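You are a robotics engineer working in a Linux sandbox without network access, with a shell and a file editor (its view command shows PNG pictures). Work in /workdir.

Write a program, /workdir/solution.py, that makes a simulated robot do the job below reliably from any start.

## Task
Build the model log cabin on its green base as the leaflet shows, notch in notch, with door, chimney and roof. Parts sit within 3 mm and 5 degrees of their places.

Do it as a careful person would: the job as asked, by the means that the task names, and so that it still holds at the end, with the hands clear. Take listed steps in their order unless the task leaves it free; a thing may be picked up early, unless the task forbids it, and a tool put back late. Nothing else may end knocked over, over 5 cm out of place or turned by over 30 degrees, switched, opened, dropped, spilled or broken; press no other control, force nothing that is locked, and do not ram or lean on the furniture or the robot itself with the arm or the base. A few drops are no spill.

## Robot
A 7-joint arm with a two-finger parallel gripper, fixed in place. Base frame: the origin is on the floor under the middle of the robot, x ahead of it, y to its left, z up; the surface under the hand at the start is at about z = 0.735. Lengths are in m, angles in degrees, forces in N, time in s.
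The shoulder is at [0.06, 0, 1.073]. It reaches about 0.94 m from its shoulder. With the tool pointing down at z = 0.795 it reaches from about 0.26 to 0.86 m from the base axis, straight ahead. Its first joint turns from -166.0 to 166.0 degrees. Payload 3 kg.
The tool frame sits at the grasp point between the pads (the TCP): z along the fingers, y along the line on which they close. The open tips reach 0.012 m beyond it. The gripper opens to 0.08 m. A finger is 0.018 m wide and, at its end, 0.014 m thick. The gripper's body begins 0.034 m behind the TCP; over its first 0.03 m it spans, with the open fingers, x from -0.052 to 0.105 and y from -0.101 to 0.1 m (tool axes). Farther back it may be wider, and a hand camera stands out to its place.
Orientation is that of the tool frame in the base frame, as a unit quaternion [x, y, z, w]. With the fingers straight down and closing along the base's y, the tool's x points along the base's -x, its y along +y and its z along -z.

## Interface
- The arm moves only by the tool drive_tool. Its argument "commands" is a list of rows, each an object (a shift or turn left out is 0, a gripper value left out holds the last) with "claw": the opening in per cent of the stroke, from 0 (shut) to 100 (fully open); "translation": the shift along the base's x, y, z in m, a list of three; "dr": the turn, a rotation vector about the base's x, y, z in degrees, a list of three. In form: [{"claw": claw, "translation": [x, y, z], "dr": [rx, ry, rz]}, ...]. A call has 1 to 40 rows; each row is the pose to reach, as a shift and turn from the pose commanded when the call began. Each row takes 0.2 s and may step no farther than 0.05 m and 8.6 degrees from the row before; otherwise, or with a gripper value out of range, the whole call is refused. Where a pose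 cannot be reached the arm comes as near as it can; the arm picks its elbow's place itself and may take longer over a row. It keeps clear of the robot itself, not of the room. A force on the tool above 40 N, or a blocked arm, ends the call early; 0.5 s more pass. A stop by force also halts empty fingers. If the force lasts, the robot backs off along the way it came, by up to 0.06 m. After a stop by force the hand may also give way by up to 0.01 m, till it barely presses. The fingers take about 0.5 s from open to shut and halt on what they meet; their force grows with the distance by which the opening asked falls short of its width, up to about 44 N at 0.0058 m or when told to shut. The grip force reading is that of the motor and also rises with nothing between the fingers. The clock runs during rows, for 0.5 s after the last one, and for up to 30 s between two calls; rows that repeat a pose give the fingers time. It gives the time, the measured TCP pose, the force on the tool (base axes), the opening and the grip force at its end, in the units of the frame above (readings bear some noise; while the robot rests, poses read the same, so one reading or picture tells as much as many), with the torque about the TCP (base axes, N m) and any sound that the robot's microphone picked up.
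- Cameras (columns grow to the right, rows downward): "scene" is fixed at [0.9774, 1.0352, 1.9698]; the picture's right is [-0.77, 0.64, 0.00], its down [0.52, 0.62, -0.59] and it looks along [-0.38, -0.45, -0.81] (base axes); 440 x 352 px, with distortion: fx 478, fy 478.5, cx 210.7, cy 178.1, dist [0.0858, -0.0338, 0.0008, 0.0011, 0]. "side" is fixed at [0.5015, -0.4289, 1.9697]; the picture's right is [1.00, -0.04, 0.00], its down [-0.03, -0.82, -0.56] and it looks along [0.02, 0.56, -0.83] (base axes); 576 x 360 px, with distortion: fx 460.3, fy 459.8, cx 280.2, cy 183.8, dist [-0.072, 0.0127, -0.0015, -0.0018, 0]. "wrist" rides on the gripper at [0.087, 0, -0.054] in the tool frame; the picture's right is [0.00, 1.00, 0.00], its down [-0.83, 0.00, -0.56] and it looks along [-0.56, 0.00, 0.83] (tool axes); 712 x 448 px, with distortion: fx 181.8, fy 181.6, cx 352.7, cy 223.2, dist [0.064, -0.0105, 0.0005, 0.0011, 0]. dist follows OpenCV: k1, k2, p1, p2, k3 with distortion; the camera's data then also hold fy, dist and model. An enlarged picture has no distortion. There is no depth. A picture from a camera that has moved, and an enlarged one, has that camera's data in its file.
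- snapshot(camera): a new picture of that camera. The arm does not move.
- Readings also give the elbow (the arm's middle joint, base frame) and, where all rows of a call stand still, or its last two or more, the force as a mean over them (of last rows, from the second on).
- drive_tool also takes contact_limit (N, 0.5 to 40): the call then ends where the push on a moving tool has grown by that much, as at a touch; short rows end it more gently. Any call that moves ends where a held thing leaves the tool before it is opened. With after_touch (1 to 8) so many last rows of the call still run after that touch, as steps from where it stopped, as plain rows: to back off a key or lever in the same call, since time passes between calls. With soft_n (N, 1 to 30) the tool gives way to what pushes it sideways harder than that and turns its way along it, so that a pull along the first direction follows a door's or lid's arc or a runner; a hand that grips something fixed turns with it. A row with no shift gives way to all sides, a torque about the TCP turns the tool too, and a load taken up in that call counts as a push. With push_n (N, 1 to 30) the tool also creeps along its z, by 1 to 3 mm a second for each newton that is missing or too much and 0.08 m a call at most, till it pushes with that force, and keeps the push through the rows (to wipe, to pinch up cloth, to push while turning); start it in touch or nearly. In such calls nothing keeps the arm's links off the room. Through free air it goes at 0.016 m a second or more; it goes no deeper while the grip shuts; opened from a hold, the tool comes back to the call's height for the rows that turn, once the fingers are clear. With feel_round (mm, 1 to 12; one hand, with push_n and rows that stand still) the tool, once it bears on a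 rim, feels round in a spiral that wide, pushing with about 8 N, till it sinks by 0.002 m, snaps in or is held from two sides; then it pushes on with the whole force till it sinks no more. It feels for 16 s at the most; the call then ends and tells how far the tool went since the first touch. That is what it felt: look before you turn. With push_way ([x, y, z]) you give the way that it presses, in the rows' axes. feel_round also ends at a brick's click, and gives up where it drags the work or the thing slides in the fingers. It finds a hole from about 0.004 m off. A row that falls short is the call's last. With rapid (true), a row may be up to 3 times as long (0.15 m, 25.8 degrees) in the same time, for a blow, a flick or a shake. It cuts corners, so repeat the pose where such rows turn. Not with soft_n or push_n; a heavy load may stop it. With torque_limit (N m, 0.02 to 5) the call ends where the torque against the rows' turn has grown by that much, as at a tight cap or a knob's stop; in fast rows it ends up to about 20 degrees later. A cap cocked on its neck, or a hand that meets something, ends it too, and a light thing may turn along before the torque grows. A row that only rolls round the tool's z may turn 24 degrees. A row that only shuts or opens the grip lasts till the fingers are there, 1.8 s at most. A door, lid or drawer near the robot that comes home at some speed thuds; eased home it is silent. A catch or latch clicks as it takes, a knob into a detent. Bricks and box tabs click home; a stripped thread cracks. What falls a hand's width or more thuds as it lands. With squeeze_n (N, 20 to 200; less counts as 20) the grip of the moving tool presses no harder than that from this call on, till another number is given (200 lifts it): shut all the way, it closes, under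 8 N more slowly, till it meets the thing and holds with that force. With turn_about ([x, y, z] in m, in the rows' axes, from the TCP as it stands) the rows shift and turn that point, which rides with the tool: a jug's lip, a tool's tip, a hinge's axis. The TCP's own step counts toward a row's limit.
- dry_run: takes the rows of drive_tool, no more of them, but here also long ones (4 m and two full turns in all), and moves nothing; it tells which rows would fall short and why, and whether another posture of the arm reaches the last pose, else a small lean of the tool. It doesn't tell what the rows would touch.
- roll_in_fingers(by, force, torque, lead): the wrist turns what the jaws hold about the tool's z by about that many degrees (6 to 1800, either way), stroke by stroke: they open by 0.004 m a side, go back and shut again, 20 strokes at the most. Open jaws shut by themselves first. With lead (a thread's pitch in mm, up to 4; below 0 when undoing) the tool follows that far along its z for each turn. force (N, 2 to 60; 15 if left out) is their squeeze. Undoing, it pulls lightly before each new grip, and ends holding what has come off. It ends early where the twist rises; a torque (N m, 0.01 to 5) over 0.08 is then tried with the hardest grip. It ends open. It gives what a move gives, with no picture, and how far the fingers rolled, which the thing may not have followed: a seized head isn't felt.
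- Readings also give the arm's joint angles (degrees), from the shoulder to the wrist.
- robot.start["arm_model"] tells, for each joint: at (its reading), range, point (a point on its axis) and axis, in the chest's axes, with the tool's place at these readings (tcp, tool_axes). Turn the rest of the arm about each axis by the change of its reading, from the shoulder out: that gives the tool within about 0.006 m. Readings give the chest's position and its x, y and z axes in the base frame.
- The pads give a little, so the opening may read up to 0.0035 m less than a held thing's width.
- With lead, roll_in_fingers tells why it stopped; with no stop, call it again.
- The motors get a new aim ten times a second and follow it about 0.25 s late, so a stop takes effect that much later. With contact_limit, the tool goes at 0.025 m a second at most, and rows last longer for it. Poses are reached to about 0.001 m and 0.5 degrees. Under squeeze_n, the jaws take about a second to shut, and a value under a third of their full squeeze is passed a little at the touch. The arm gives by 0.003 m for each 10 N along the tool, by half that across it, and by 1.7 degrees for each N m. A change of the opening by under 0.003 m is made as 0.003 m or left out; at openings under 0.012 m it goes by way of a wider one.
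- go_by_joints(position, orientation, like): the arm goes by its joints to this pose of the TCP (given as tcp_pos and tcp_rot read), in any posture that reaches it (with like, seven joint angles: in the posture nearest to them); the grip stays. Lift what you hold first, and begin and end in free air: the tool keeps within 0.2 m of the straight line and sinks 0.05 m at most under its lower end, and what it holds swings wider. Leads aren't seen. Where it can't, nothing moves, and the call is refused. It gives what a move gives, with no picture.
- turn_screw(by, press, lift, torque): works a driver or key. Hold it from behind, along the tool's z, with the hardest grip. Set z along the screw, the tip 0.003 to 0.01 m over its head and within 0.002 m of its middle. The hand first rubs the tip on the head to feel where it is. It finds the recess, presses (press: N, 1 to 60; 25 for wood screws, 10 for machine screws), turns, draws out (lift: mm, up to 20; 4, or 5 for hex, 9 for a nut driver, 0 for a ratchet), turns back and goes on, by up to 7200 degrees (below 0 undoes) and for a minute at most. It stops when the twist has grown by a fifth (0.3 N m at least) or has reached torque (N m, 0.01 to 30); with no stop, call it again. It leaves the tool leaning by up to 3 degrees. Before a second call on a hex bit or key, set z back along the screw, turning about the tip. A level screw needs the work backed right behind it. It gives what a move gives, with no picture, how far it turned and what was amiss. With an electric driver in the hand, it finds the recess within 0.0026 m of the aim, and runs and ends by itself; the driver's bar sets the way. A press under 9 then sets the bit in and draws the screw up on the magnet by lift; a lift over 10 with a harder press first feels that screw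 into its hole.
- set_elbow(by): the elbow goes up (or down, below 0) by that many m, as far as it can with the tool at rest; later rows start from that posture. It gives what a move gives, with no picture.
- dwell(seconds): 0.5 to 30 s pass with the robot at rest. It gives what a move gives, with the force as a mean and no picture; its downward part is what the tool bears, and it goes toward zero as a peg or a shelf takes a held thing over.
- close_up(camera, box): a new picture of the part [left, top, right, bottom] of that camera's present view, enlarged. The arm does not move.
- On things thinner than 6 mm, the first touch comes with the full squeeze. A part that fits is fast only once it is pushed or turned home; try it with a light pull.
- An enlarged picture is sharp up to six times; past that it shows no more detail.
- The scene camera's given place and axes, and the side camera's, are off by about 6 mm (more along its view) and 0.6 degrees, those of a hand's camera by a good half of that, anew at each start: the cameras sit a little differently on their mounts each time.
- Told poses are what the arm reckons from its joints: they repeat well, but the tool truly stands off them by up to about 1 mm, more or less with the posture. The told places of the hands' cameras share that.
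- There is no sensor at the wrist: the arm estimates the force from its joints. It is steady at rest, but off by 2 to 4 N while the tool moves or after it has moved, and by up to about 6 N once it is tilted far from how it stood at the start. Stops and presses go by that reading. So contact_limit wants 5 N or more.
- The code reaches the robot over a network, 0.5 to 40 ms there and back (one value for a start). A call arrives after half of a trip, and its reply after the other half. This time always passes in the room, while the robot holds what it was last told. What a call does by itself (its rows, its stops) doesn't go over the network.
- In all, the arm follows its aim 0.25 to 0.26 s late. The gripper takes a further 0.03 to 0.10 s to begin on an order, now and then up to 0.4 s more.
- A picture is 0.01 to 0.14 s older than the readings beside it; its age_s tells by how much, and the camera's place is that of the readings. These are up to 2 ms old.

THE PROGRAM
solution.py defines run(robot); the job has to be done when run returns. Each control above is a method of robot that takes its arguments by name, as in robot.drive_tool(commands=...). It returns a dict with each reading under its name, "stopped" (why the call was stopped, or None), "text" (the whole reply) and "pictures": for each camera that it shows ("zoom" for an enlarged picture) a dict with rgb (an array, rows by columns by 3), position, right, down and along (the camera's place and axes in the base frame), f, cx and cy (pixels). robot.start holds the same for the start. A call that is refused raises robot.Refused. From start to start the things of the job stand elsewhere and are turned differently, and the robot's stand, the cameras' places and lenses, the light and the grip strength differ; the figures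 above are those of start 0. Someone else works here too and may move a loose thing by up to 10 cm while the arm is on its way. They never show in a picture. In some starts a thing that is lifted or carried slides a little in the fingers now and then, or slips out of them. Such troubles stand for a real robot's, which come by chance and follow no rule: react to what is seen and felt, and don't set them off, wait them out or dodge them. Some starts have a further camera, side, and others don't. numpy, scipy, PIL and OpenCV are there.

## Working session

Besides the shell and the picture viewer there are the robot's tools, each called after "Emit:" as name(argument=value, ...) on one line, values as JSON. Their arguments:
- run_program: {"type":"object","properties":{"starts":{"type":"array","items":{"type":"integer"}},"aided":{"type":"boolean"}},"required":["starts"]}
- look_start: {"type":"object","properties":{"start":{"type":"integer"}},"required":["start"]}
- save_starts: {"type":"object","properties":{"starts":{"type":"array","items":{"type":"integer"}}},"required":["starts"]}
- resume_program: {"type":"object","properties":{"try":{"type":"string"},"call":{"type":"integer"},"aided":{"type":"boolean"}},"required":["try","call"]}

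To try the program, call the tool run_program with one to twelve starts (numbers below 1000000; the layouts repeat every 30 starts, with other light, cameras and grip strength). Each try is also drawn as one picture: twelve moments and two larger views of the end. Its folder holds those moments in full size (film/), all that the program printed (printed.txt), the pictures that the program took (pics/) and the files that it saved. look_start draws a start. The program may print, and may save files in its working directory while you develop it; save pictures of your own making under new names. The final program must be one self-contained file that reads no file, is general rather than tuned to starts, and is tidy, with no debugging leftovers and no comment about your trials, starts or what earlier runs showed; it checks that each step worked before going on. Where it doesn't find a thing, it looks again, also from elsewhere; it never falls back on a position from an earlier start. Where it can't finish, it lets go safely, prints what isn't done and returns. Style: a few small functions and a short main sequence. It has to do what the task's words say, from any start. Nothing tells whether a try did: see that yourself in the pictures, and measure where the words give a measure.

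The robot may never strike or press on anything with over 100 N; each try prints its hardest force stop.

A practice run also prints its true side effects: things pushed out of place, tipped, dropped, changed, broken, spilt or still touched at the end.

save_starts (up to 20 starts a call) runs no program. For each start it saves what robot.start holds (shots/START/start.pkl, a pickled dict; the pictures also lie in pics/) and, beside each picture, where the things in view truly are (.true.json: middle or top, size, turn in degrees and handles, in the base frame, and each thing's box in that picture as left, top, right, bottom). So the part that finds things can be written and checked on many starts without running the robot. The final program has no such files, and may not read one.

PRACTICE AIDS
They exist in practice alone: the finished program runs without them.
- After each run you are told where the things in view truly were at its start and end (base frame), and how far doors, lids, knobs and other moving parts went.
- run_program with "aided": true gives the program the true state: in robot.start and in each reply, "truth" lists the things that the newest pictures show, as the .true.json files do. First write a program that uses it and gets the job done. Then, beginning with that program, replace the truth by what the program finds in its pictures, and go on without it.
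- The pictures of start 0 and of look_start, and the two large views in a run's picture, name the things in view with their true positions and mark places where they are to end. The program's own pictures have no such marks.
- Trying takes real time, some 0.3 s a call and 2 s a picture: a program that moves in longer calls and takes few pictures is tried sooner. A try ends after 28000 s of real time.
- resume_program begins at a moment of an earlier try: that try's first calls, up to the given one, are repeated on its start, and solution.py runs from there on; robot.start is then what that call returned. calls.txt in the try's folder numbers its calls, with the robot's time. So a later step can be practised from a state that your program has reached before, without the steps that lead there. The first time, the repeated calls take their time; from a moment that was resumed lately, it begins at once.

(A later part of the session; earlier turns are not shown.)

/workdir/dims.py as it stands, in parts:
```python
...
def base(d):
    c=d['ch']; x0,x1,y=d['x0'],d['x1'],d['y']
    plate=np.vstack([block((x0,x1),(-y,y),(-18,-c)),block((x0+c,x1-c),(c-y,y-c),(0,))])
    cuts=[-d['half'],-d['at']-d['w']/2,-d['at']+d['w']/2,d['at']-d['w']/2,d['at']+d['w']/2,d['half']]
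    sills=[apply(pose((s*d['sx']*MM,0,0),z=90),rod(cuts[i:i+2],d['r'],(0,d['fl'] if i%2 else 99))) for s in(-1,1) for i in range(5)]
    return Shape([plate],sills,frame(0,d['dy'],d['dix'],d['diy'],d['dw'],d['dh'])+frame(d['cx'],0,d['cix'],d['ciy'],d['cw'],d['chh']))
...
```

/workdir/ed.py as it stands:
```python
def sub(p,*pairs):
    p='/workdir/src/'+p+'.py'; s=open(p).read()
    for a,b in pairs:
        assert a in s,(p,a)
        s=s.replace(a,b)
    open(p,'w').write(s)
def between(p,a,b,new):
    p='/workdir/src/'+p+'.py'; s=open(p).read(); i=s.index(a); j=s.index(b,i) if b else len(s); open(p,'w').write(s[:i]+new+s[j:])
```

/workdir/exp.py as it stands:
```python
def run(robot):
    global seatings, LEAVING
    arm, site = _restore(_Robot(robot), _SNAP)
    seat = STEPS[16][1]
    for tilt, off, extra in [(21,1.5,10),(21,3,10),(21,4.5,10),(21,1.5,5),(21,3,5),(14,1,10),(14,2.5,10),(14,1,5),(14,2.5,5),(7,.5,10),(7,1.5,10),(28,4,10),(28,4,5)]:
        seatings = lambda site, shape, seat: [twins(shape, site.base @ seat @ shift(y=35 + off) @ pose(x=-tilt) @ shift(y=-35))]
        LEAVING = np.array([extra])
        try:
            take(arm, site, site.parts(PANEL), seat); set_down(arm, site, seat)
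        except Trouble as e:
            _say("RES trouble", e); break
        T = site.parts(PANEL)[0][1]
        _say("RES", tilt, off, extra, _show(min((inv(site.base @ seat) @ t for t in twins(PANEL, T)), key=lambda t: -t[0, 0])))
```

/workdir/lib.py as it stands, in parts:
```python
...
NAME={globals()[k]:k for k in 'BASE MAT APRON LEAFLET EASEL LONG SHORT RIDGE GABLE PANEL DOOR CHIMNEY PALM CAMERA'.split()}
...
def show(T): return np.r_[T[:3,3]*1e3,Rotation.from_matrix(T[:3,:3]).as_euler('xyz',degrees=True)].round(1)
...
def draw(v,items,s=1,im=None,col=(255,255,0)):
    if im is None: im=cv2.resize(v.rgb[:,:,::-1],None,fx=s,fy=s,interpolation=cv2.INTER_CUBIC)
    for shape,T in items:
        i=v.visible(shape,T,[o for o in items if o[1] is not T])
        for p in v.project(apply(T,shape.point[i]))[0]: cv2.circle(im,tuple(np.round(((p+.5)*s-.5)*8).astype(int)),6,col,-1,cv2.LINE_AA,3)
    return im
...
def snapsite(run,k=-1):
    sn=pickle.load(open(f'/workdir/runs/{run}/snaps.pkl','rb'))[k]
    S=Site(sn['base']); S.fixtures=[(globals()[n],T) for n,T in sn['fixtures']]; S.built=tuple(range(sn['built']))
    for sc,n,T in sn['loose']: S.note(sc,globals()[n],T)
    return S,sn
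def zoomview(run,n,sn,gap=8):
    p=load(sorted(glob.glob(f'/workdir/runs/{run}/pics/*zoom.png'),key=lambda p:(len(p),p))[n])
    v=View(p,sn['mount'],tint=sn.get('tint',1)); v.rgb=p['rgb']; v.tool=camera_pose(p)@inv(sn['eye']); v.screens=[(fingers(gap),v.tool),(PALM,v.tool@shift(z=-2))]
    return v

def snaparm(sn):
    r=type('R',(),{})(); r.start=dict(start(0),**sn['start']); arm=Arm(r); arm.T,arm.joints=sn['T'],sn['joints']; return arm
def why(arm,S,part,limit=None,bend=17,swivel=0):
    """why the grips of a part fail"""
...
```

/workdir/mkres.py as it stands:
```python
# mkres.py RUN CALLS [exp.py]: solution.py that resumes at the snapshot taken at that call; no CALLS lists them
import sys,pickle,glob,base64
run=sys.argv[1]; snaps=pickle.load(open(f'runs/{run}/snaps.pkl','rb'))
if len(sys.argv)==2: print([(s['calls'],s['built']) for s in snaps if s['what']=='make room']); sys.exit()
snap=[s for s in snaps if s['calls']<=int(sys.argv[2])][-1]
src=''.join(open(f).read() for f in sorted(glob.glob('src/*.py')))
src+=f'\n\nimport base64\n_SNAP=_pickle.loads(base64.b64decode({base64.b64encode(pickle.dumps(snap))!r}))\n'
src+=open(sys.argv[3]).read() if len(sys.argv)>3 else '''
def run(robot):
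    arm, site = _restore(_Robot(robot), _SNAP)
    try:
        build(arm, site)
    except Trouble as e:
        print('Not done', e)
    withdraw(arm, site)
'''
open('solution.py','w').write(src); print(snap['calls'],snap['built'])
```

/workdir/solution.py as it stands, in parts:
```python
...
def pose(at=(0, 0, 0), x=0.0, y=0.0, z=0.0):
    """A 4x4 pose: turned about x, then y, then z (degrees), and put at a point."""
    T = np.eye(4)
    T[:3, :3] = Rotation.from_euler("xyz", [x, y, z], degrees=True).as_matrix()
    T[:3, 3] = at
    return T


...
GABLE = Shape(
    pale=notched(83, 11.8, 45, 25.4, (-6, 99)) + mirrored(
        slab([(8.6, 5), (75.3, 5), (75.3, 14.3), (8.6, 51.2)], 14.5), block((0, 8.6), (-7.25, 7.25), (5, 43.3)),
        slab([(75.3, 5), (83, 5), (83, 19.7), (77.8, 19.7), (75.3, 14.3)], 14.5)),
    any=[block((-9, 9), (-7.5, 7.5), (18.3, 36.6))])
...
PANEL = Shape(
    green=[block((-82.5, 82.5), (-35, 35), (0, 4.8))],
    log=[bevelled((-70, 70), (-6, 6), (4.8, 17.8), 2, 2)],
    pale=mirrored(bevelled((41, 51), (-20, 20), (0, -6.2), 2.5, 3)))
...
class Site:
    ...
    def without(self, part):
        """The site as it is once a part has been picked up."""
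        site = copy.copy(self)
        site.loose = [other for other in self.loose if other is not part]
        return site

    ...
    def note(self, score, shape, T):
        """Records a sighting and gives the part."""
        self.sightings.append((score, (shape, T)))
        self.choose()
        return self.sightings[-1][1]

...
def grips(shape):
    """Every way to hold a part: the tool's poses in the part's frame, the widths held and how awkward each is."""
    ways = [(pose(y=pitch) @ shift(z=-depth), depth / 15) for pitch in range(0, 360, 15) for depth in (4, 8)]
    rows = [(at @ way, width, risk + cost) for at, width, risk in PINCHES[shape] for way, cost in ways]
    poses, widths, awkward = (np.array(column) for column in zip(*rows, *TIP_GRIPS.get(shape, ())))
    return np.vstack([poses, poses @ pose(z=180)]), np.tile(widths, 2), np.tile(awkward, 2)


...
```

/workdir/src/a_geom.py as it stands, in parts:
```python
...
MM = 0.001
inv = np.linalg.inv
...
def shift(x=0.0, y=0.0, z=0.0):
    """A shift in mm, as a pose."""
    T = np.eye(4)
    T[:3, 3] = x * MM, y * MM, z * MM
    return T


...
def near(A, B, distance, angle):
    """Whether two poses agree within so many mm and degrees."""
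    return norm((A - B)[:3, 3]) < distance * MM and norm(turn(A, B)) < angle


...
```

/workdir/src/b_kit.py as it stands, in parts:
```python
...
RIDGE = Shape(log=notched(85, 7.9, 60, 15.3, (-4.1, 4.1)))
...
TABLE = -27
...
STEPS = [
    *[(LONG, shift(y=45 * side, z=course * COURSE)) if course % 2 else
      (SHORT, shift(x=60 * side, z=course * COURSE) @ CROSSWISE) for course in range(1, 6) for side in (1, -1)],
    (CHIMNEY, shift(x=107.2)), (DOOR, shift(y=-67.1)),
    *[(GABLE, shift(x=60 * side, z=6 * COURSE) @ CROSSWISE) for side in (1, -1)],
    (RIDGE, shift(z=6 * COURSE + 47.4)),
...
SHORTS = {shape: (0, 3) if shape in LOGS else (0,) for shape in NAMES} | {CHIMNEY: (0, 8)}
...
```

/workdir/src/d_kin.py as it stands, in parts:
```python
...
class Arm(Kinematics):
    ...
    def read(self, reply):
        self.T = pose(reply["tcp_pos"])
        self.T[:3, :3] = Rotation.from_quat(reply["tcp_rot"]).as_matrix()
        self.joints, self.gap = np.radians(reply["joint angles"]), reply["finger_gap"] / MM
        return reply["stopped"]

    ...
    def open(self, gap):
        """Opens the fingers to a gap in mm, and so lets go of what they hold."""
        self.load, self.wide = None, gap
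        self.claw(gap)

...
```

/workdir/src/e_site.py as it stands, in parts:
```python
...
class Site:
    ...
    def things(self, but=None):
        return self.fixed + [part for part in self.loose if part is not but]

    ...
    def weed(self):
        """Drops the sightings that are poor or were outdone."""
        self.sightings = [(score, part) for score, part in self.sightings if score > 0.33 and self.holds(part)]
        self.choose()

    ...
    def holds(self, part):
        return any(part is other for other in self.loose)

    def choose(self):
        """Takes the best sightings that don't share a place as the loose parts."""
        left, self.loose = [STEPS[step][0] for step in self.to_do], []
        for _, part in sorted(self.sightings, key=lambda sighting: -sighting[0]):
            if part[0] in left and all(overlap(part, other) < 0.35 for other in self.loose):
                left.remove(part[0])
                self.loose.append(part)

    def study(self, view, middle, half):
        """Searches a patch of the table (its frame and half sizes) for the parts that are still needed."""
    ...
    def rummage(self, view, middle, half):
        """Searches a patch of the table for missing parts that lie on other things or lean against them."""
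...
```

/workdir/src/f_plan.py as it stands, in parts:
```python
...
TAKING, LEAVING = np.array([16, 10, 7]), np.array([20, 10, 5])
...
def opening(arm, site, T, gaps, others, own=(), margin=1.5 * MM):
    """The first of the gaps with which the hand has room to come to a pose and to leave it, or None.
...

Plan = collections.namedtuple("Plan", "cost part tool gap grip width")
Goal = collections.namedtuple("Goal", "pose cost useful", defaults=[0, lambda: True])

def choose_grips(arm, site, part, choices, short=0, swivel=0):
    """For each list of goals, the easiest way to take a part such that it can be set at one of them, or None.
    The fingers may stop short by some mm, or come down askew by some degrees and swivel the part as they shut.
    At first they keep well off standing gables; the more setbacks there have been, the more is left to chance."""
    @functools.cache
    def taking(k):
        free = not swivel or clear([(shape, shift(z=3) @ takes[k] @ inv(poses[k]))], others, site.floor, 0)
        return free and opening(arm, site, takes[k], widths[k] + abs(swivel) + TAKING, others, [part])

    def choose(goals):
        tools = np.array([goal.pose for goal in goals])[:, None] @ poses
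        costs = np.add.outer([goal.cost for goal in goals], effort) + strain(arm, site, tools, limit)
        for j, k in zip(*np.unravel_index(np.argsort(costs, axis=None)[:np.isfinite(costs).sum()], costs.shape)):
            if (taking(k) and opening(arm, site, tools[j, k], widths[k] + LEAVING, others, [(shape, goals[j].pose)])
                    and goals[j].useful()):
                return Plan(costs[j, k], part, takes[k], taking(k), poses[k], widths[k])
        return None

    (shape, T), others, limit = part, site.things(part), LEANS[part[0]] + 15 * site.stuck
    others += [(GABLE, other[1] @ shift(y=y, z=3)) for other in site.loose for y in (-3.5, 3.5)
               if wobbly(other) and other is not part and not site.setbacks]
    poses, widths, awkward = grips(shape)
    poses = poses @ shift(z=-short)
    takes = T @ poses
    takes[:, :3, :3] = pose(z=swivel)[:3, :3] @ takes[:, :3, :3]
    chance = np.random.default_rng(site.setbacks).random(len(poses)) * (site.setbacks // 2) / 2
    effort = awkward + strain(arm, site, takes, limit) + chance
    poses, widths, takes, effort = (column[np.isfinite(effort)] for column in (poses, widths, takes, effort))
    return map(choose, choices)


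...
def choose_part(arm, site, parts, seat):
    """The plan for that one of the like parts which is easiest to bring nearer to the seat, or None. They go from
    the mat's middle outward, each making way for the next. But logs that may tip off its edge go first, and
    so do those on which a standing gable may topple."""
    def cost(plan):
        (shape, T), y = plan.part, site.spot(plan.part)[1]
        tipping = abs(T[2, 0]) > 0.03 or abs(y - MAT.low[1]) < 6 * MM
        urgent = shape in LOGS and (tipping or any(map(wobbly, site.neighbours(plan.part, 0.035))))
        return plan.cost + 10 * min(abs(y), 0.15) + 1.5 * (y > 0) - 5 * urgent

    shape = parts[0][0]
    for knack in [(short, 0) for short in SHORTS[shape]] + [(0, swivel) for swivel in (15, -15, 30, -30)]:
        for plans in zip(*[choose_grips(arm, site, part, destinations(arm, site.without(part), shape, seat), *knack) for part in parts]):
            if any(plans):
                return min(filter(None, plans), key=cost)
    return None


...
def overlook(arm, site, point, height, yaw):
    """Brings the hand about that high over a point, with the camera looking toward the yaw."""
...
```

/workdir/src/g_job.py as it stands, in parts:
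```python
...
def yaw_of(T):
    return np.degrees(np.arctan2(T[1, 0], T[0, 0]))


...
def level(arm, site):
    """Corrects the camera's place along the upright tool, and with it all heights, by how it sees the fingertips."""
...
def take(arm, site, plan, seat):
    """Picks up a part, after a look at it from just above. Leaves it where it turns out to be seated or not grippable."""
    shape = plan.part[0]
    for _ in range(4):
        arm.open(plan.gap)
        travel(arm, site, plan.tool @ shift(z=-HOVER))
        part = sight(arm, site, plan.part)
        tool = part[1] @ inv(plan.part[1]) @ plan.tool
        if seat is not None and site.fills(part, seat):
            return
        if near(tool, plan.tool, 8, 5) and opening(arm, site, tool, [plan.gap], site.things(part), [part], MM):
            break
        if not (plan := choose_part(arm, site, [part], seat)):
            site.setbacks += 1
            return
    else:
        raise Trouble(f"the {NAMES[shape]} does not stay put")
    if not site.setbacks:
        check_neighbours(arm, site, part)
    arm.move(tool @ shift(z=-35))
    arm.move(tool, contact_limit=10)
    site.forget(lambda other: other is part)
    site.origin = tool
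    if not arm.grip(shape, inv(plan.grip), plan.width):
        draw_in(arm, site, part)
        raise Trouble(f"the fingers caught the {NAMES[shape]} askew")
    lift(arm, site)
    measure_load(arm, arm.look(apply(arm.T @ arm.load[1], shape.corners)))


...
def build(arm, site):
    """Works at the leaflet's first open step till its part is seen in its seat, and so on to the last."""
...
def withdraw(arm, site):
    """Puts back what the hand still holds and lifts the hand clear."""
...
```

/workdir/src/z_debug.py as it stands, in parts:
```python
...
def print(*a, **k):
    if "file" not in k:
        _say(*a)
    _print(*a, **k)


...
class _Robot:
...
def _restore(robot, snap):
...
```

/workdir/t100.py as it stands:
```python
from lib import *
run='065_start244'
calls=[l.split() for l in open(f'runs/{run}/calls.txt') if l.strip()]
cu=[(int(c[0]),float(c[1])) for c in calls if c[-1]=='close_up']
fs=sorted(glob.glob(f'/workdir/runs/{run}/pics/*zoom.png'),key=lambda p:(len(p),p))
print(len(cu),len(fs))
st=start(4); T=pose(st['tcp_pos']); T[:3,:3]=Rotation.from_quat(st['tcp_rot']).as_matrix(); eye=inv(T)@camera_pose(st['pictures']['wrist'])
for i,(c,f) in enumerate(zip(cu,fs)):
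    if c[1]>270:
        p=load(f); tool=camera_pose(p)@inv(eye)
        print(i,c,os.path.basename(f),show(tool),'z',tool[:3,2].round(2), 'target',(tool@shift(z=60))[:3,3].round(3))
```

View /workdir/runs/070_start260/film.png

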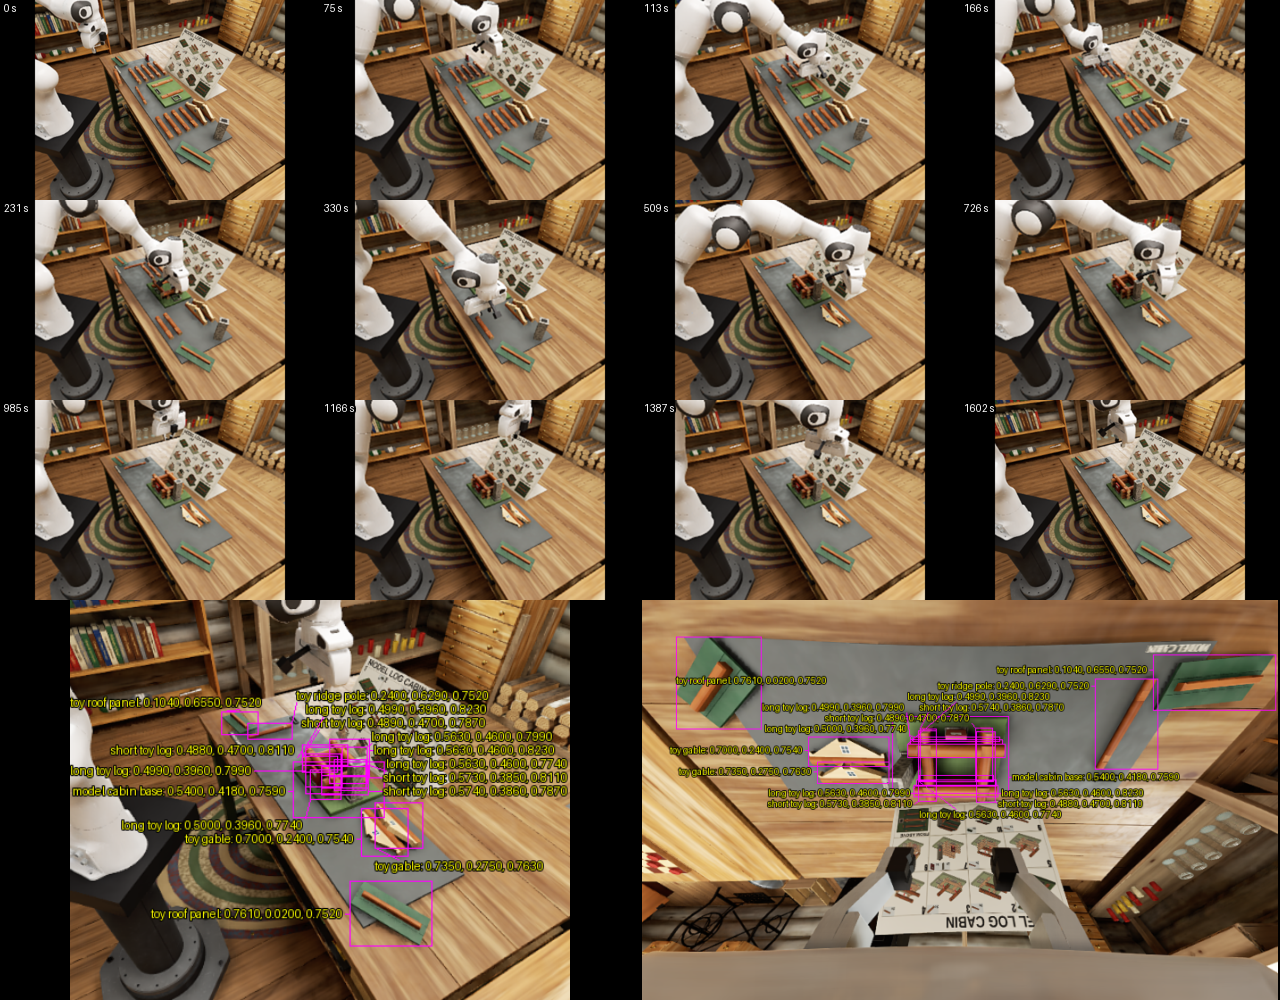

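```bash
cd /workdir && export OMP_NUM_THREADS=1 OPENBLAS_NUM_THREADS=1 && (python mksnap.py 070_start260 12 &) ; sed -e "s/065_start244/070_start260/; s/start(4)/start(20)/; s/if c\[1\]>270:/if 280<c[1]<640:/; s/,'z',tool\[:3,2\].round(2), 'target',(tool@shift(z=60))\[:3,3\].round(3)//; s/show(tool)/show(inv(truebase(20))@tool)/; s/os.path.basename(f),//" t100.py > t106.py && python t106.py; sleep 15
```

```text
194 194
48 (171, 280.6) [-227.7  -19.1   37.6  179.1    0.2   -0.3]
49 (174, 286.7) [  -0.1  -44.4   67.  -179.5   -0.1   -0.2]
50 (180, 293.3) [  -0.5  -46.5  103.3 -179.     0.2   -0.5]
51 (185, 298.4) [ 252.4 -124.2   58.1 -176.6    0.7   -0.1]
52 (186, 298.9) [ 252.4 -124.2   58.2 -176.6    0.7   -0.1]
53 (191, 305.8) [251.8 -94.5  37.4 179.   -0.   -0.2]
54 (195, 317.4) [ 60.7  -0.7  78.  177.1   0.  -90.2]
55 (201, 324.1) [ 62.2  -0.4 113.6 178.3  -0.  -89.7]
56 (206, 330.6) [ 251.7 -170.1   58.1 -179.7    0.1   -0.1]
57 (207, 331.1) [ 251.7 -170.1   58.1 -179.7    0.1   -0.1]
58 (212, 339.2) [ 210.7  -80.5   38.  -177.3    0.    -0.1]
59 (218, 354.0) [ -60.5    0.3   78.4 -177.8   -0.4  -90. ]
60 (224, 360.9) [ -63.8   -0.2  114.  -176.9    0.2  -90. ]
61 (229, 368.1) [-278.9 -234.1   52.1 -171.3    0.9   -8. ]
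62 (231, 369.6) [-279.3 -236.2   52.3 -170.1   -0.1   -8.6]
63 (232, 370.1) [-279.3 -236.2   52.2 -170.1   -0.1   -8.6]
64 (237, 378.1) [-198.  -110.7   32.7 -169.6   -0.2   -8.1]
65 (241, 386.0) [  -0.7   43.1   95.9 -170.1   -0.4   -0.1]
66 (247, 392.9) [  -0.4   32.9  128.9 -169.4   -0.1   -0.1]
67 (252, 399.3) [-312.8   80.    57.4  179.8   -0.8   -0.5]
68 (253, 399.8) [-312.5   79.9   57.2  179.7   -0.8   -0.5]
69 (258, 407.9) [-312.2  -18.6   37.1  176.7    0.4   -0.4]
70 (261, 414.5) [-83.9 -45.   89.4 178.    0.1  -0.3]
71 (267, 421.4) [-83.  -42.3 126.2 177.6   0.4  -0.3]
72 (273, 429.5) [433.8  19.8 148.7 179.9  14.8 -47.4]
73 (274, 429.6) [433.5  19.9 148.2 179.9  14.8 -47.4]
74 (279, 436.8) [422.8 -21.6 130.9 179.8  15.3 -48.8]
75 (284, 446.7) [ 108.7   -0.9  133.  -179.8   14.8   -0.2]
76 (290, 453.3) [123.5   0.1 167.3 179.9  15.2  -0.3]
77 (295, 461.0) [-379.    48.8   95.7  179.5   -1.4  -88.9]
78 (296, 461.1) [-379.1   48.9   95.6  179.6   -1.4  -88.9]
79 (301, 468.6) [-381.7  -22.5   75.2 -180.     0.2  -89.8]
80 (306, 480.4) [  0.5 -70.4  77.7 179.4  -1.4 -89.9]
81 (312, 487.3) [  0.9 -69.7 114.5 179.3  -1.3 -90.3]
82 (317, 494.9) [ 216.3   26.8   83.2 -177.7    0.    -0.6]
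83 (322, 503.4) [ 216.7   26.9  259.8  179.9    0.2 -110.4]
84 (325, 510.1) [ 252.    54.2  169.5  179.9    0.  -112.4]
85 (329, 517.4) [   0.3  -60.3  260.5 -179.9   -0.   -90.4]
86 (333, 542.3) [ 251.8   53.9  259.4  180.     0.  -112.1]
87 (335, 547.0) [ 251.8   54.3  189.8  180.     0.1 -112.4]
88 (338, 551.5) [ 252.3   53.2  169.4  180.     0.  -112.4]
89 (342, 557.9) [ -1.1 -60.3 260.4 179.9   0.2 -90.1]
90 (346, 582.9) [ 251.7    5.3  259.8  179.8   -0.  -113.9]
91 (348, 587.8) [ 251.5    4.9  190.   179.9   -0.  -113.8]
92 (351, 614.8) [  0.8 -60.5 260.6 180.   -0.1 -90.1]
93 (355, 639.5) [ 251.1    4.6  260.3  179.9   -0.2 -113.9]
0.5951229711416257
[530.7 427.6 761.1   0.   -0.  -45. ] [531.5 427.5 762.    0.    0.  -45. ] [ 2.4  0.4  1.3 -0.3  0.1 -0.5]
```

View /workdir/tmp/ends2.png

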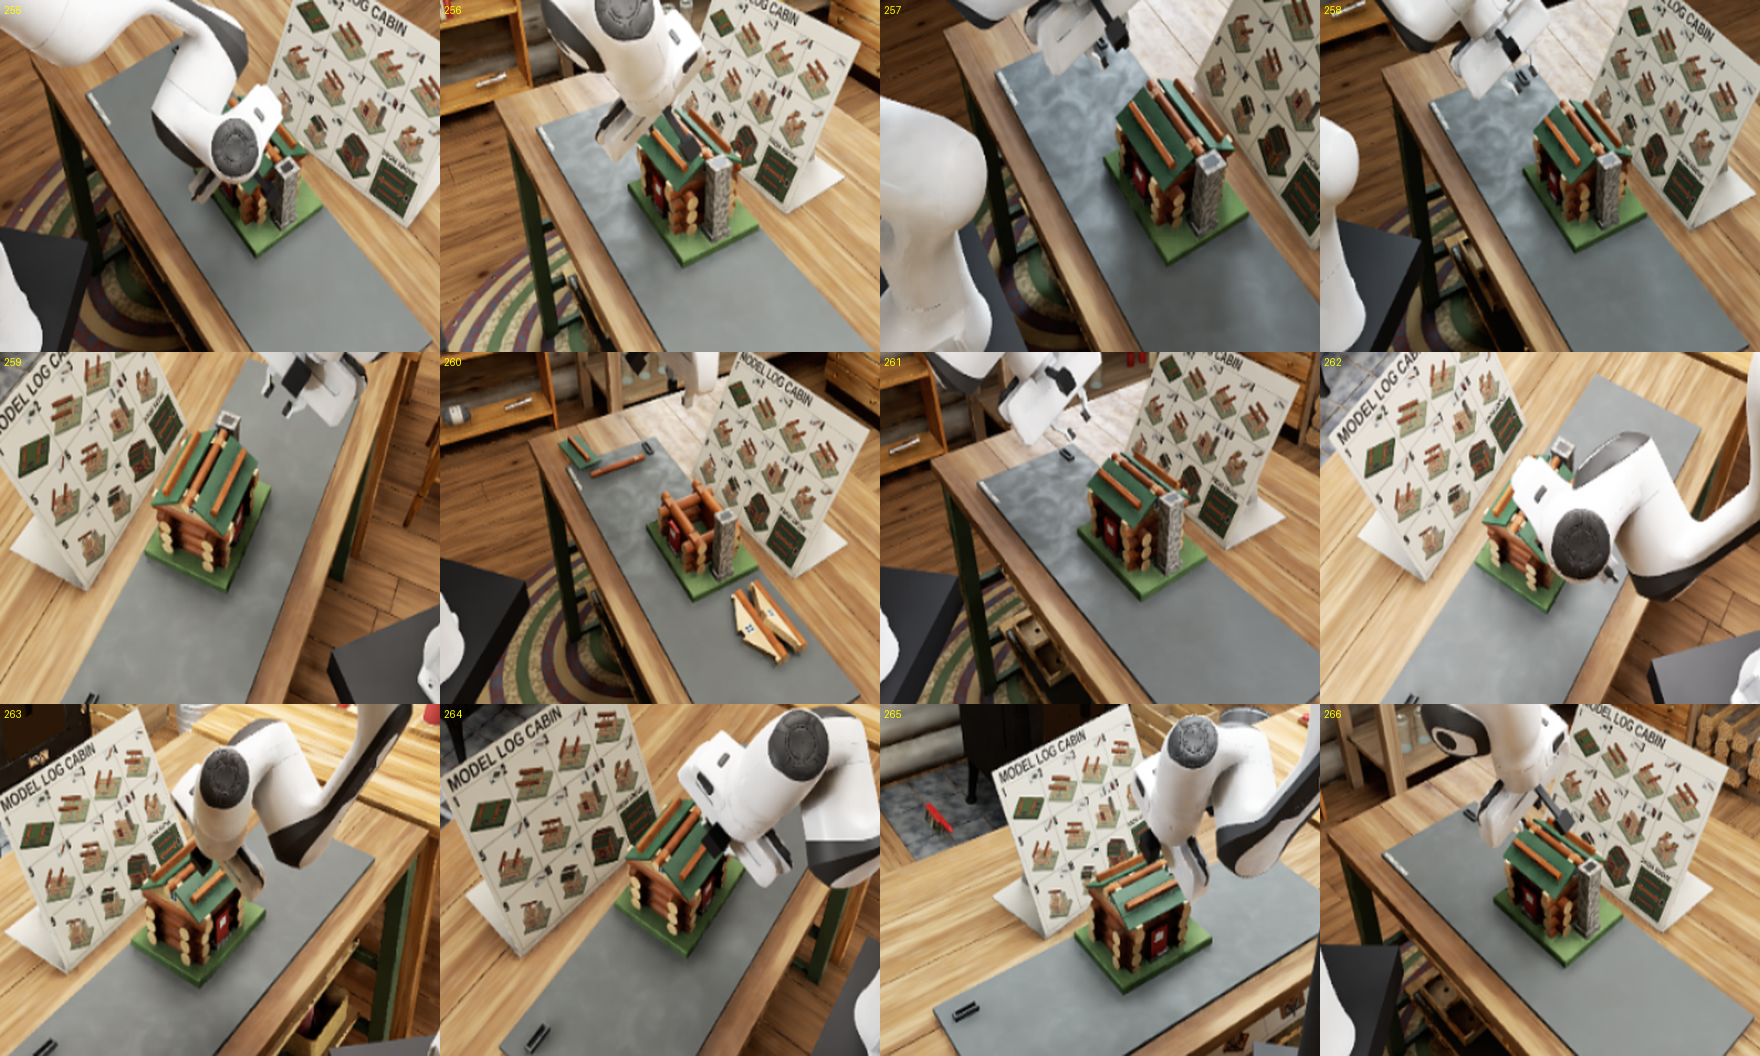

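```bash
cd /workdir && export OMP_NUM_THREADS=1 OPENBLAS_NUM_THREADS=1 && cat > t107.py <<'E'
from lib import *
run='070_start260'
fs=sorted(glob.glob(f'/workdir/runs/{run}/pics/*zoom.png'),key=lambda p:(len(p),p))
S,sn=snapsite(run); 
ims=[]
for i in (57,73,75,82):
    im=cv2.imread(fs[i]); ims.append(im)
for i,half in ((83,150),(84,60),(87,80),(91,80)):
    v=zoomview(run,i,sn,30); S.sightings=[]; S.choose()
    mid=S.base@shift(252,20,TABLE)
    S.study(v,mid,(half,half)); a=[(round(sc,2),NAME[p[0]],show(inv(S.base)@p[1]).tolist()) for sc,p in S.sightings if S.holds(p)]
    print(i,'study',a)
    S.weed(); S.rummage(v,mid,(half,half)); print(i,'rummage',[(round(sc,2),NAME[p[0]],S.holds(p),show(inv(S.base)@p[1]).tolist()) for sc,p in S.sightings])
    ims.append(draw(v,S.loose))
W=np.zeros((840,1680,3),np.uint8)
for k,im in enumerate(ims):
    im=cv2.resize(im,None,fx=420/max(im.shape),fy=420/max(im.shape)); W[k//4*420:k//4*420+im.shape[0],k%4*420:k%4*420+im.shape[1]]=im
cv2.imwrite('tmp/a.png',W)
E
time python t107.py; ls runs/070_start260/pics | grep -v zoom | head
```

```text
83 study [(np.float64(0.48), 'RIDGE', [252.7, 59.9, -9.7, 73.2, -0.8, -0.3]), (np.float64(0.56), 'GABLE', [252.0, 5.5, -6.0, 94.2, -0.5, -0.2]), (np.float64(0.27), 'GABLE', [103.4, 139.2, -13.6, 4.9, -4.6, 3.7])]
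83 rummage [(np.float64(0.48), 'RIDGE', False, [252.7, 59.9, -9.7, 73.2, -0.8, -0.3]), (np.float64(0.56), 'GABLE', True, [252.0, 5.5, -6.0, 94.2, -0.5, -0.2]), (np.float64(0.65), 'GABLE', True, [251.7, 53.8, -5.3, 67.3, 0.1, 0.2]), (np.float64(0.65), 'GABLE', False, [251.7, 53.8, -5.3, 67.4, 0.2, 0.2]), (np.float64(0.69), 'PANEL', False, [455.2, -127.9, -22.5, 0.2, 4.6, 30.0]), (np.float64(0.69), 'PANEL', True, [454.9, -127.7, -22.1, -0.2, -4.7, -150.1]), (np.float64(0.69), 'PANEL', False, [455.0, -127.8, -22.3, -0.2, -4.6, -150.1])]
84 study [(np.float64(0.44), 'RIDGE', [252.3, 59.8, -8.6, 73.5, -1.5, -0.5]), (np.float64(0.17), 'GABLE', [191.3, 39.9, 65.7, 50.4, 84.1, 9.9]), (np.float64(0.58), 'GABLE', [251.9, 5.8, -6.4, 93.6, 0.0, -0.1])]
84 rummage [(np.float64(0.44), 'RIDGE', False, [252.3, 59.8, -8.6, 73.5, -1.5, -0.5]), (np.float64(0.58), 'GABLE', True, [251.9, 5.8, -6.4, 93.6, 0.0, -0.1]), (np.float64(0.68), 'GABLE', True, [251.9, 54.4, -6.4, 67.5, -0.1, 0.1])]
87 study [(np.float64(0.48), 'RIDGE', [252.1, 59.6, -9.9, 66.5, -1.9, -0.5]), (np.float64(0.24), 'GABLE', [207.0, 108.0, 66.4, -177.0, 85.1, 137.9]), (np.float64(0.56), 'GABLE', [251.9, 5.5, -6.2, 92.4, 0.4, -0.0])]
87 rummage [(np.float64(0.48), 'RIDGE', False, [252.1, 59.6, -9.9, 66.5, -1.9, -0.5]), (np.float64(0.56), 'GABLE', True, [251.9, 5.5, -6.2, 92.4, 0.4, -0.0]), (np.float64(0.68), 'GABLE', True, [251.9, 54.1, -6.8, 67.4, 0.0, 0.2]), (np.float64(0.68), 'GABLE', False, [251.9, 54.1, -6.8, 67.4, 0.0, 0.2])]
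91 study [(np.float64(0.55), 'GABLE', [252.0, 5.8, -5.0, 96.9, 0.3, -0.1]), (np.float64(0.32), 'GABLE', [252.1, 54.3, -5.2, 85.9, 1.5, 0.7])]
91 rummage [(np.float64(0.55), 'GABLE', True, [252.0, 5.8, -5.0, 96.9, 0.3, -0.1]), (np.float64(0.45), 'RIDGE', False, [256.2, 0.9, 9.8, -39.8, 14.9, 4.1]), (np.float64(0.44), 'RIDGE', False, [256.3, 0.8, 10.2, 37.6, -15.1, -175.8]), (np.float64(0.45), 'RIDGE', False, [256.3, 0.8, 10.1, 39.9, -15.1, -175.8]), (np.float64(0.41), 'RIDGE', False, [256.3, 0.8, 10.2, 31.8, 15.0, 4.1]), (np.float64(0.7), 'GABLE', True, [251.9, 54.2, -5.9, 67.5, 0.1, 0.2])]
000_scene.json
000_scene.png
000_side.json
000_side.png
000_wrist.json
000_wrist.png
real	2m48.476s
user	2m49.119s
sys	0m0.260s
```

View /workdir/tmp/a.png

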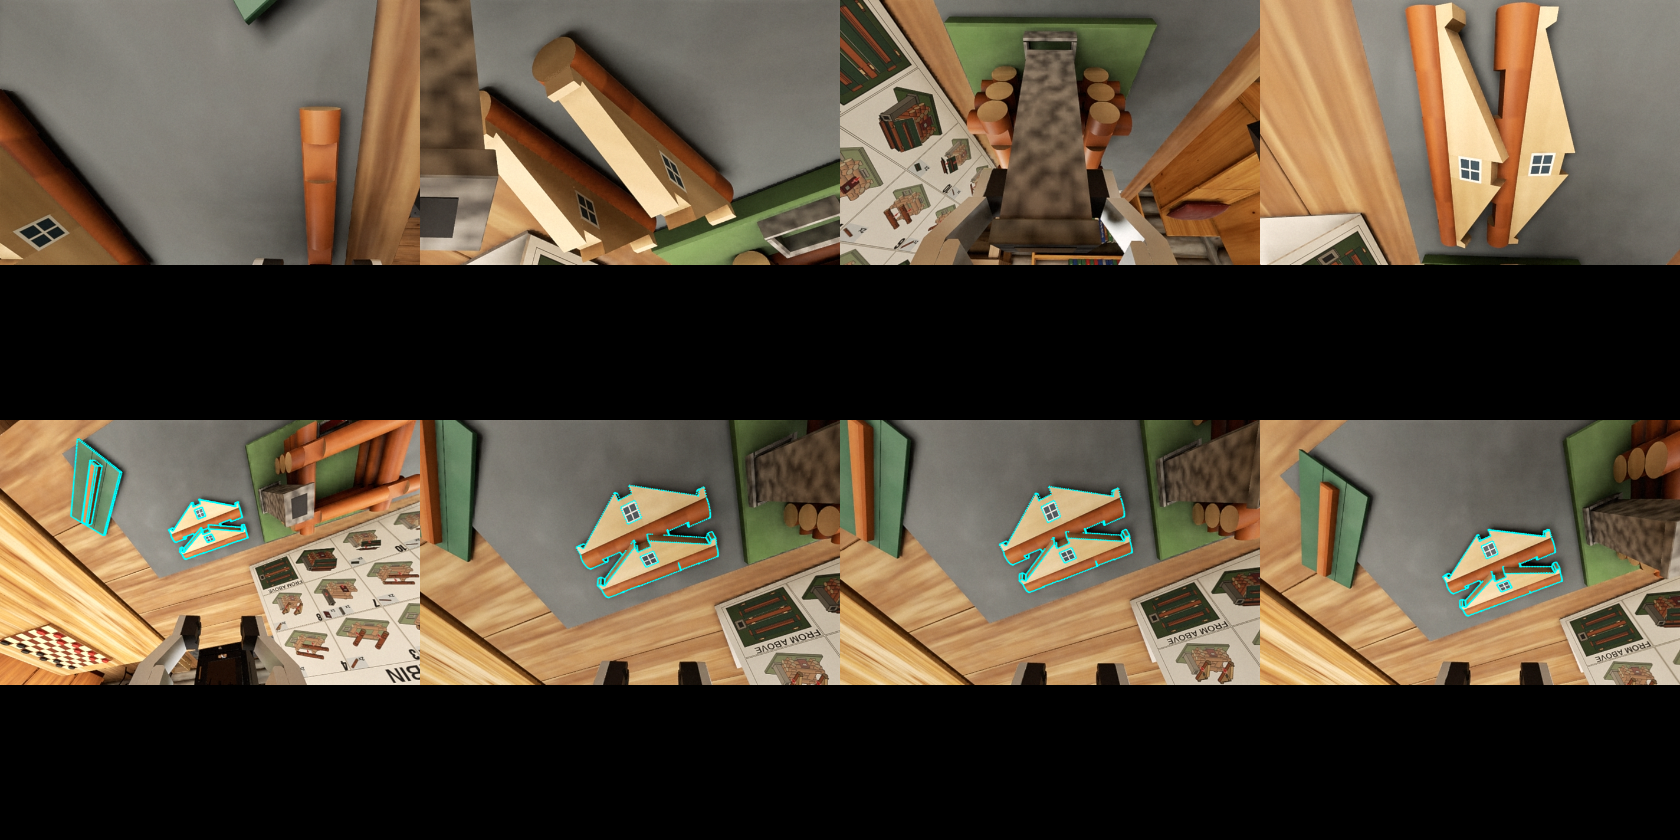

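```bash
cd /workdir && export OMP_NUM_THREADS=1 OPENBLAS_NUM_THREADS=1 && sed -n '273,292p' runs/070_start260/calls.txt | tr '\n' ';'; cat > t108.py <<'E'
from lib import *
S,sn=snapsite('070_start260'); arm=snaparm(sn)
a=S.note(1,GABLE,S.base@shift(252,5.6,-6.2)@pose(x=95)); b=S.note(1,GABLE,S.base@shift(252,54.2,-6.2)@pose(x=67.4))
S.note(1,PANEL,S.base@shift(455,-128,-22.3)@pose(y=4.6,z=30))
for sb in (1,3):
  S.setbacks=sb
  for name,part in (('front',a),('rear',b)):
    c,ex=why(arm,S,part); print(sb,name,dict(c))
    S2=S.without(b if part is a else a); c,ex=why(arm,S2,part); print('   alone',dict(c))
    if sb==3: print(sorted({(tuple(show(grips(GABLE)[0][k])[:1].round(-1).tolist()),float(grips(GABLE)[1][k])) for k in ex.get('ok',[])}))
E
python t108.py; cat src/[a-g]_*.py > solution.py; cat >> solution.py <<'E'

def run(robot):
    s = robot.start
    print({k: s[k] for k in ("t", "tcp_pos", "contact_force", "finger_gap", "stopped") if k in s})
    robot.dwell(seconds=5)
E
```

```text
273 429.5 s close_up;274 429.6 s close_up;275 430.7 s drive_tool;276 432.8 s drive_tool;277 434.2 s drive_tool;278 436.8 s drive_tool;279 436.8 s close_up;280 438.1 s drive_tool;281 441.8 s drive_tool;282 445.6 s drive_tool;283 446.7 s drive_tool;284 446.7 s close_up;285 448.3 s drive_tool;286 449.8 s drive_tool;287 451.1 s drive_tool;288 452.0 s drive_tool;289 453.3 s drive_tool;290 453.3 s close_up;291 455.9 s go_by_joints;292 457.9 s go_by_joints;1 front {'hit MAT': 165, 'hit GABLE': 50, 'floor': 81, 'hit CHIMNEY': 13, 'hit BASE': 30, 'hit LONG': 9, 'hit SHORT': 7}
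   alone {'hit MAT': 165, 'arm': 11, 'floor': 81, 'ok': 33, 'hit GABLE': 2, 'hit CHIMNEY': 13, 'hit BASE': 30, 'hit LONG': 9, 'ik': 4, 'hit SHORT': 7}
1 rear {'floor': 45, 'hit MAT': 37, 'hit BASE': 11}
   alone {'floor': 45, 'hit MAT': 37, 'hit BASE': 11}
3 front {'hit MAT': 165, 'hit GABLE': 50, 'floor': 81, 'hit CHIMNEY': 13, 'hit BASE': 30, 'hit LONG': 9, 'hit SHORT': 7}
   alone {'hit MAT': 165, 'ok': 42, 'floor': 81, 'hit GABLE': 2, 'hit CHIMNEY': 13, 'hit BASE': 30, 'hit LONG': 9, 'ik': 4, 'way': 2, 'hit SHORT': 7}
[((-80.0,), 31.5), ((-10.0,), 63.0), ((10.0,), 63.0), ((70.0,), 25.3), ((70.0,), 31.5), ((80.0,), 31.5)]
3 rear {'floor': 45, 'hit MAT': 37, 'hit BASE': 11}
   alone {'floor': 45, 'hit MAT': 37, 'hit BASE': 11}
[]
```

Emit:
resume_program(try="070_start260", call=284)

```text
start 260: the program ran to its end; ended at 452 s after 1 calls; force stops 0; side effects: cabin chimney is still touched; picture: runs/071_start260/film.png
truly, at the start (base frame, m): model cabin base middle [0.541, 0.418, 0.759], turned -45.0 degrees; long toy log middle [0.176, 0.466, 0.747], turned 127.0 degrees; long toy log middle [0.285, 0.504, 0.756], turned -45.0 degrees; short toy log middle [0.589, 0.13, 0.756], turned -45.0 degrees; short toy log middle [0.624, 0.165, 0.756], turned -45.0 degrees; long toy log middle [0.32, 0.54, 0.756], turned -45.0 degrees; long toy log middle [0.356, 0.575, 0.756], turned -45.0 degrees; short toy log middle [0.66, 0.2, 0.756], turned -45.0 degrees; short toy log middle [0.695, 0.236, 0.756], turned -45.0 degrees; long toy log middle [0.391, 0.61, 0.756], turned -45.0 degrees; long toy log middle [0.426, 0.646, 0.756], turned -45.0 degrees; toy gable middle [0.73, 0.271, 0.775], turned -45.0 degrees; toy roof panel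 middle [0.104, 0.655, 0.752], turned 139.0 degrees; toy gable middle [0.766, 0.306, 0.775], turned -45.0 degrees; toy roof panel middle [0.761, 0.02, 0.752], turned -16.0 degrees; toy ridge pole middle [0.39, 0.332, 0.752], turned -49.0 degrees
truly, at the end (base frame, m): model cabin base middle [0.541, 0.418, 0.759], turned -45.0 degrees; long toy log middle [0.563, 0.46, 0.823], turned 135.0 degrees; long toy log middle [0.5, 0.396, 0.774], turned -45.0 degrees; short toy log middle [0.488, 0.47, 0.811], turned -135.0 degrees; short toy log middle [0.573, 0.385, 0.811], turned -135.0 degrees; long toy log middle [0.563, 0.46, 0.774], turned -45.0 degrees; long toy log middle [0.563, 0.46, 0.799], turned -45.0 degrees; short toy log middle [0.489, 0.47, 0.787], turned -135.0 degrees; short toy log middle [0.574, 0.386, 0.787], turned -135.0 degrees; long toy log middle [0.499, 0.396, 0.799], turned -45.0 degrees; long toy log middle [0.499, 0.396, 0.823], turned -45.0 degrees; toy gable middle [0.73, 0.271, 0.776], turned -45.0 degrees; toy roof panel middle [0.104, 0.655, 0.752], turned 139.0 degrees; toy gable middle [0.766, 0.306, 0.776], turned -45.0 degrees; toy roof panel middle [0.761, 0.02, 0.752], turned -16.0 degrees; toy ridge pole middle [0.24, 0.629, 0.752], turned -135.0 degrees
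{'t': 446.7, 'tcp_pos': [0.6076, 0.3499, 0.8952], 'contact_force': [1.3, 3.0, 0.8], 'finger_gap': 0.036, 'stopped': None}
```

```bash
cd /workdir && export OMP_NUM_THREADS=1 OPENBLAS_NUM_THREADS=1 && cat > tmp/e.py <<'E'
from ed import *
sub('f_plan',('"cost part tool gap grip width")','"cost part tool gap grip width margin")'),
('''def choose_grips(arm, site, part, choices, short=0, swivel=0):''','''def choose_grips(arm, site, part, choices, short=0, swivel=0, aside=0):'''),
('''    The fingers may stop short by some mm, or come down askew by some degrees and swivel the part as they shut.
''','''    The fingers may stop short by some mm, come down askew by some degrees and swivel the part as they shut,
    or come down some mm aside, so that one of them slips into a narrow gap.
'''),
('''        return free and opening(arm, site, takes[k], widths[k] + abs(swivel) + TAKING, others, [part])
''','''        return free and opening(arm, site, takes[k], widths[k] + abs(swivel) + leeway, others, [part], margin)
'''),
("taking(k), poses[k], widths[k])","taking(k), poses[k], widths[k], margin)"),
('''    poses, widths, awkward = grips(shape)
    poses = poses @ shift(z=-short)
    takes = T @ poses
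''','''    leeway, margin = (TAKING[-1:], 0) if aside else (TAKING, 1.5 * MM)
    poses, widths, awkward = grips(shape)
    poses = poses @ shift(z=-short)
    takes = T @ poses @ shift(y=aside)
'''),
('''    for knack in [(short, 0) for short in SHORTS[shape]] + [(0, swivel) for swivel in (15, -15, 30, -30)]:
''','''    knacks = [(short, 0) for short in SHORTS[shape]] + [(0, swivel) for swivel in (15, -15, 30, -30)]
    for knack in knacks + [(0, 0, aside) for aside in (2.9, -2.9) if site.stuck]:
'''))
sub('g_job',('''        if near(tool, plan.tool, 8, 5) and opening(arm, site, tool, [plan.gap], site.things(part), [part], MM):
''','''        if near(tool, plan.tool, 8, 5) and opening(arm, site, tool, [plan.gap], site.things(part), [part], plan.margin - MM / 2):
'''))
E
python tmp/e.py; python - <<'E'
s=open('t108.py').read()
s=s[:s.index('for sb in')]+'''S.setbacks=3; t=time.time(); p=choose_part(arm,S,[a,b],STEPS[12][1]); print(p and (show(p.grip),p.gap,p.width,p.margin,show(inv(S.base)@p.tool)),time.time()-t)
'''
open('t109.py','w').write(s)
E
timeout 200 python t109.py
cat > exp_go.py <<'E'

def run(robot):
    arm, site = _restore(_Robot(robot), _SNAP)
    del STEPS[14:]
    try:
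        arm.open(80)
        overlook(arm, site, (site.base @ shift(252, 20))[:3, 3], 0.17, yaw_of(site.base) + 70)
        site.note(1, GABLE, site.base @ shift(252, 5.6, -6.2) @ pose(x=95)); site.note(1, GABLE, site.base @ shift(252, 54.2, -6.2) @ pose(x=67.4))
        site.fixtures += [(PANEL, site.base @ shift(455, -128, -22.3) @ pose(y=4.6, z=30)), (PANEL, pose((.104, .655, .745), z=139)), (RIDGE, pose((.24, .629, .752), z=45))]
        level(arm, site)
        site.setbacks = 3
        build(arm, site)
    except Trouble as e:
        print('Not done', e)
    withdraw(arm, site)
E
python mkres.py 070_start260 1 exp_go.py
```

```text
(array([78. ,  4. ,  3.9, 90. ,  0. ,  0. ]), np.float64(38.5), np.float64(31.5), 0, array([ 330. ,   -1.6,   -2.8, -175. ,    0. ,    0. ])) 16.91475248336792
0 12
```

Emit:
resume_program(try="070_start260", call=325)

```text
start 260: the program ran to its end; ended at 760 s after 134 calls; force stops 0; side effects: none; picture: runs/072_start260/film.png
truly, at the start (base frame, m): model cabin base middle [0.541, 0.418, 0.759], turned -45.0 degrees; long toy log middle [0.176, 0.466, 0.747], turned 127.0 degrees; long toy log middle [0.285, 0.504, 0.756], turned -45.0 degrees; short toy log middle [0.589, 0.13, 0.756], turned -45.0 degrees; short toy log middle [0.624, 0.165, 0.756], turned -45.0 degrees; long toy log middle [0.32, 0.54, 0.756], turned -45.0 degrees; long toy log middle [0.356, 0.575, 0.756], turned -45.0 degrees; short toy log middle [0.66, 0.2, 0.756], turned -45.0 degrees; short toy log middle [0.695, 0.236, 0.756], turned -45.0 degrees; long toy log middle [0.391, 0.61, 0.756], turned -45.0 degrees; long toy log middle [0.426, 0.646, 0.756], turned -45.0 degrees; toy gable middle [0.73, 0.271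, 0.775], turned -45.0 degrees; toy roof panel middle [0.104, 0.655, 0.752], turned 139.0 degrees; toy gable middle [0.766, 0.306, 0.775], turned -45.0 degrees; toy roof panel middle [0.761, 0.02, 0.752], turned -16.0 degrees; toy ridge pole middle [0.39, 0.332, 0.752], turned -49.0 degrees
truly, at the end (base frame, m): model cabin base middle [0.54, 0.418, 0.759], turned -45.0 degrees; long toy log middle [0.563, 0.46, 0.823], turned 135.0 degrees; long toy log middle [0.5, 0.396, 0.774], turned -45.0 degrees; short toy log middle [0.488, 0.47, 0.811], turned -135.0 degrees; short toy log middle [0.573, 0.385, 0.811], turned -135.0 degrees; long toy log middle [0.563, 0.46, 0.774], turned -45.0 degrees; long toy log middle [0.563, 0.46, 0.799], turned -45.0 degrees; short toy log middle [0.489, 0.47, 0.786], turned -135.0 degrees; short toy log middle [0.574, 0.386, 0.786], turned -135.0 degrees; long toy log middle [0.499, 0.396, 0.799], turned -45.0 degrees; long toy log middle [0.499, 0.396, 0.823], turned -45.0 degrees; toy gable middle [0.574, 0.386, 0.855], turned -135.0 degrees; toy roof panel middle [0.104, 0.655, 0.752], turned 139.0 degrees; toy gable middle [0.489, 0.471, 0.855], turned 45.0 degrees; toy roof panel middle [0.761, 0.02, 0.752], turned -16.0 degrees; toy ridge pole middle [0.24, 0.629, 0.752], turned -135.0 degrees
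Trying again: no gable can be gripped
```

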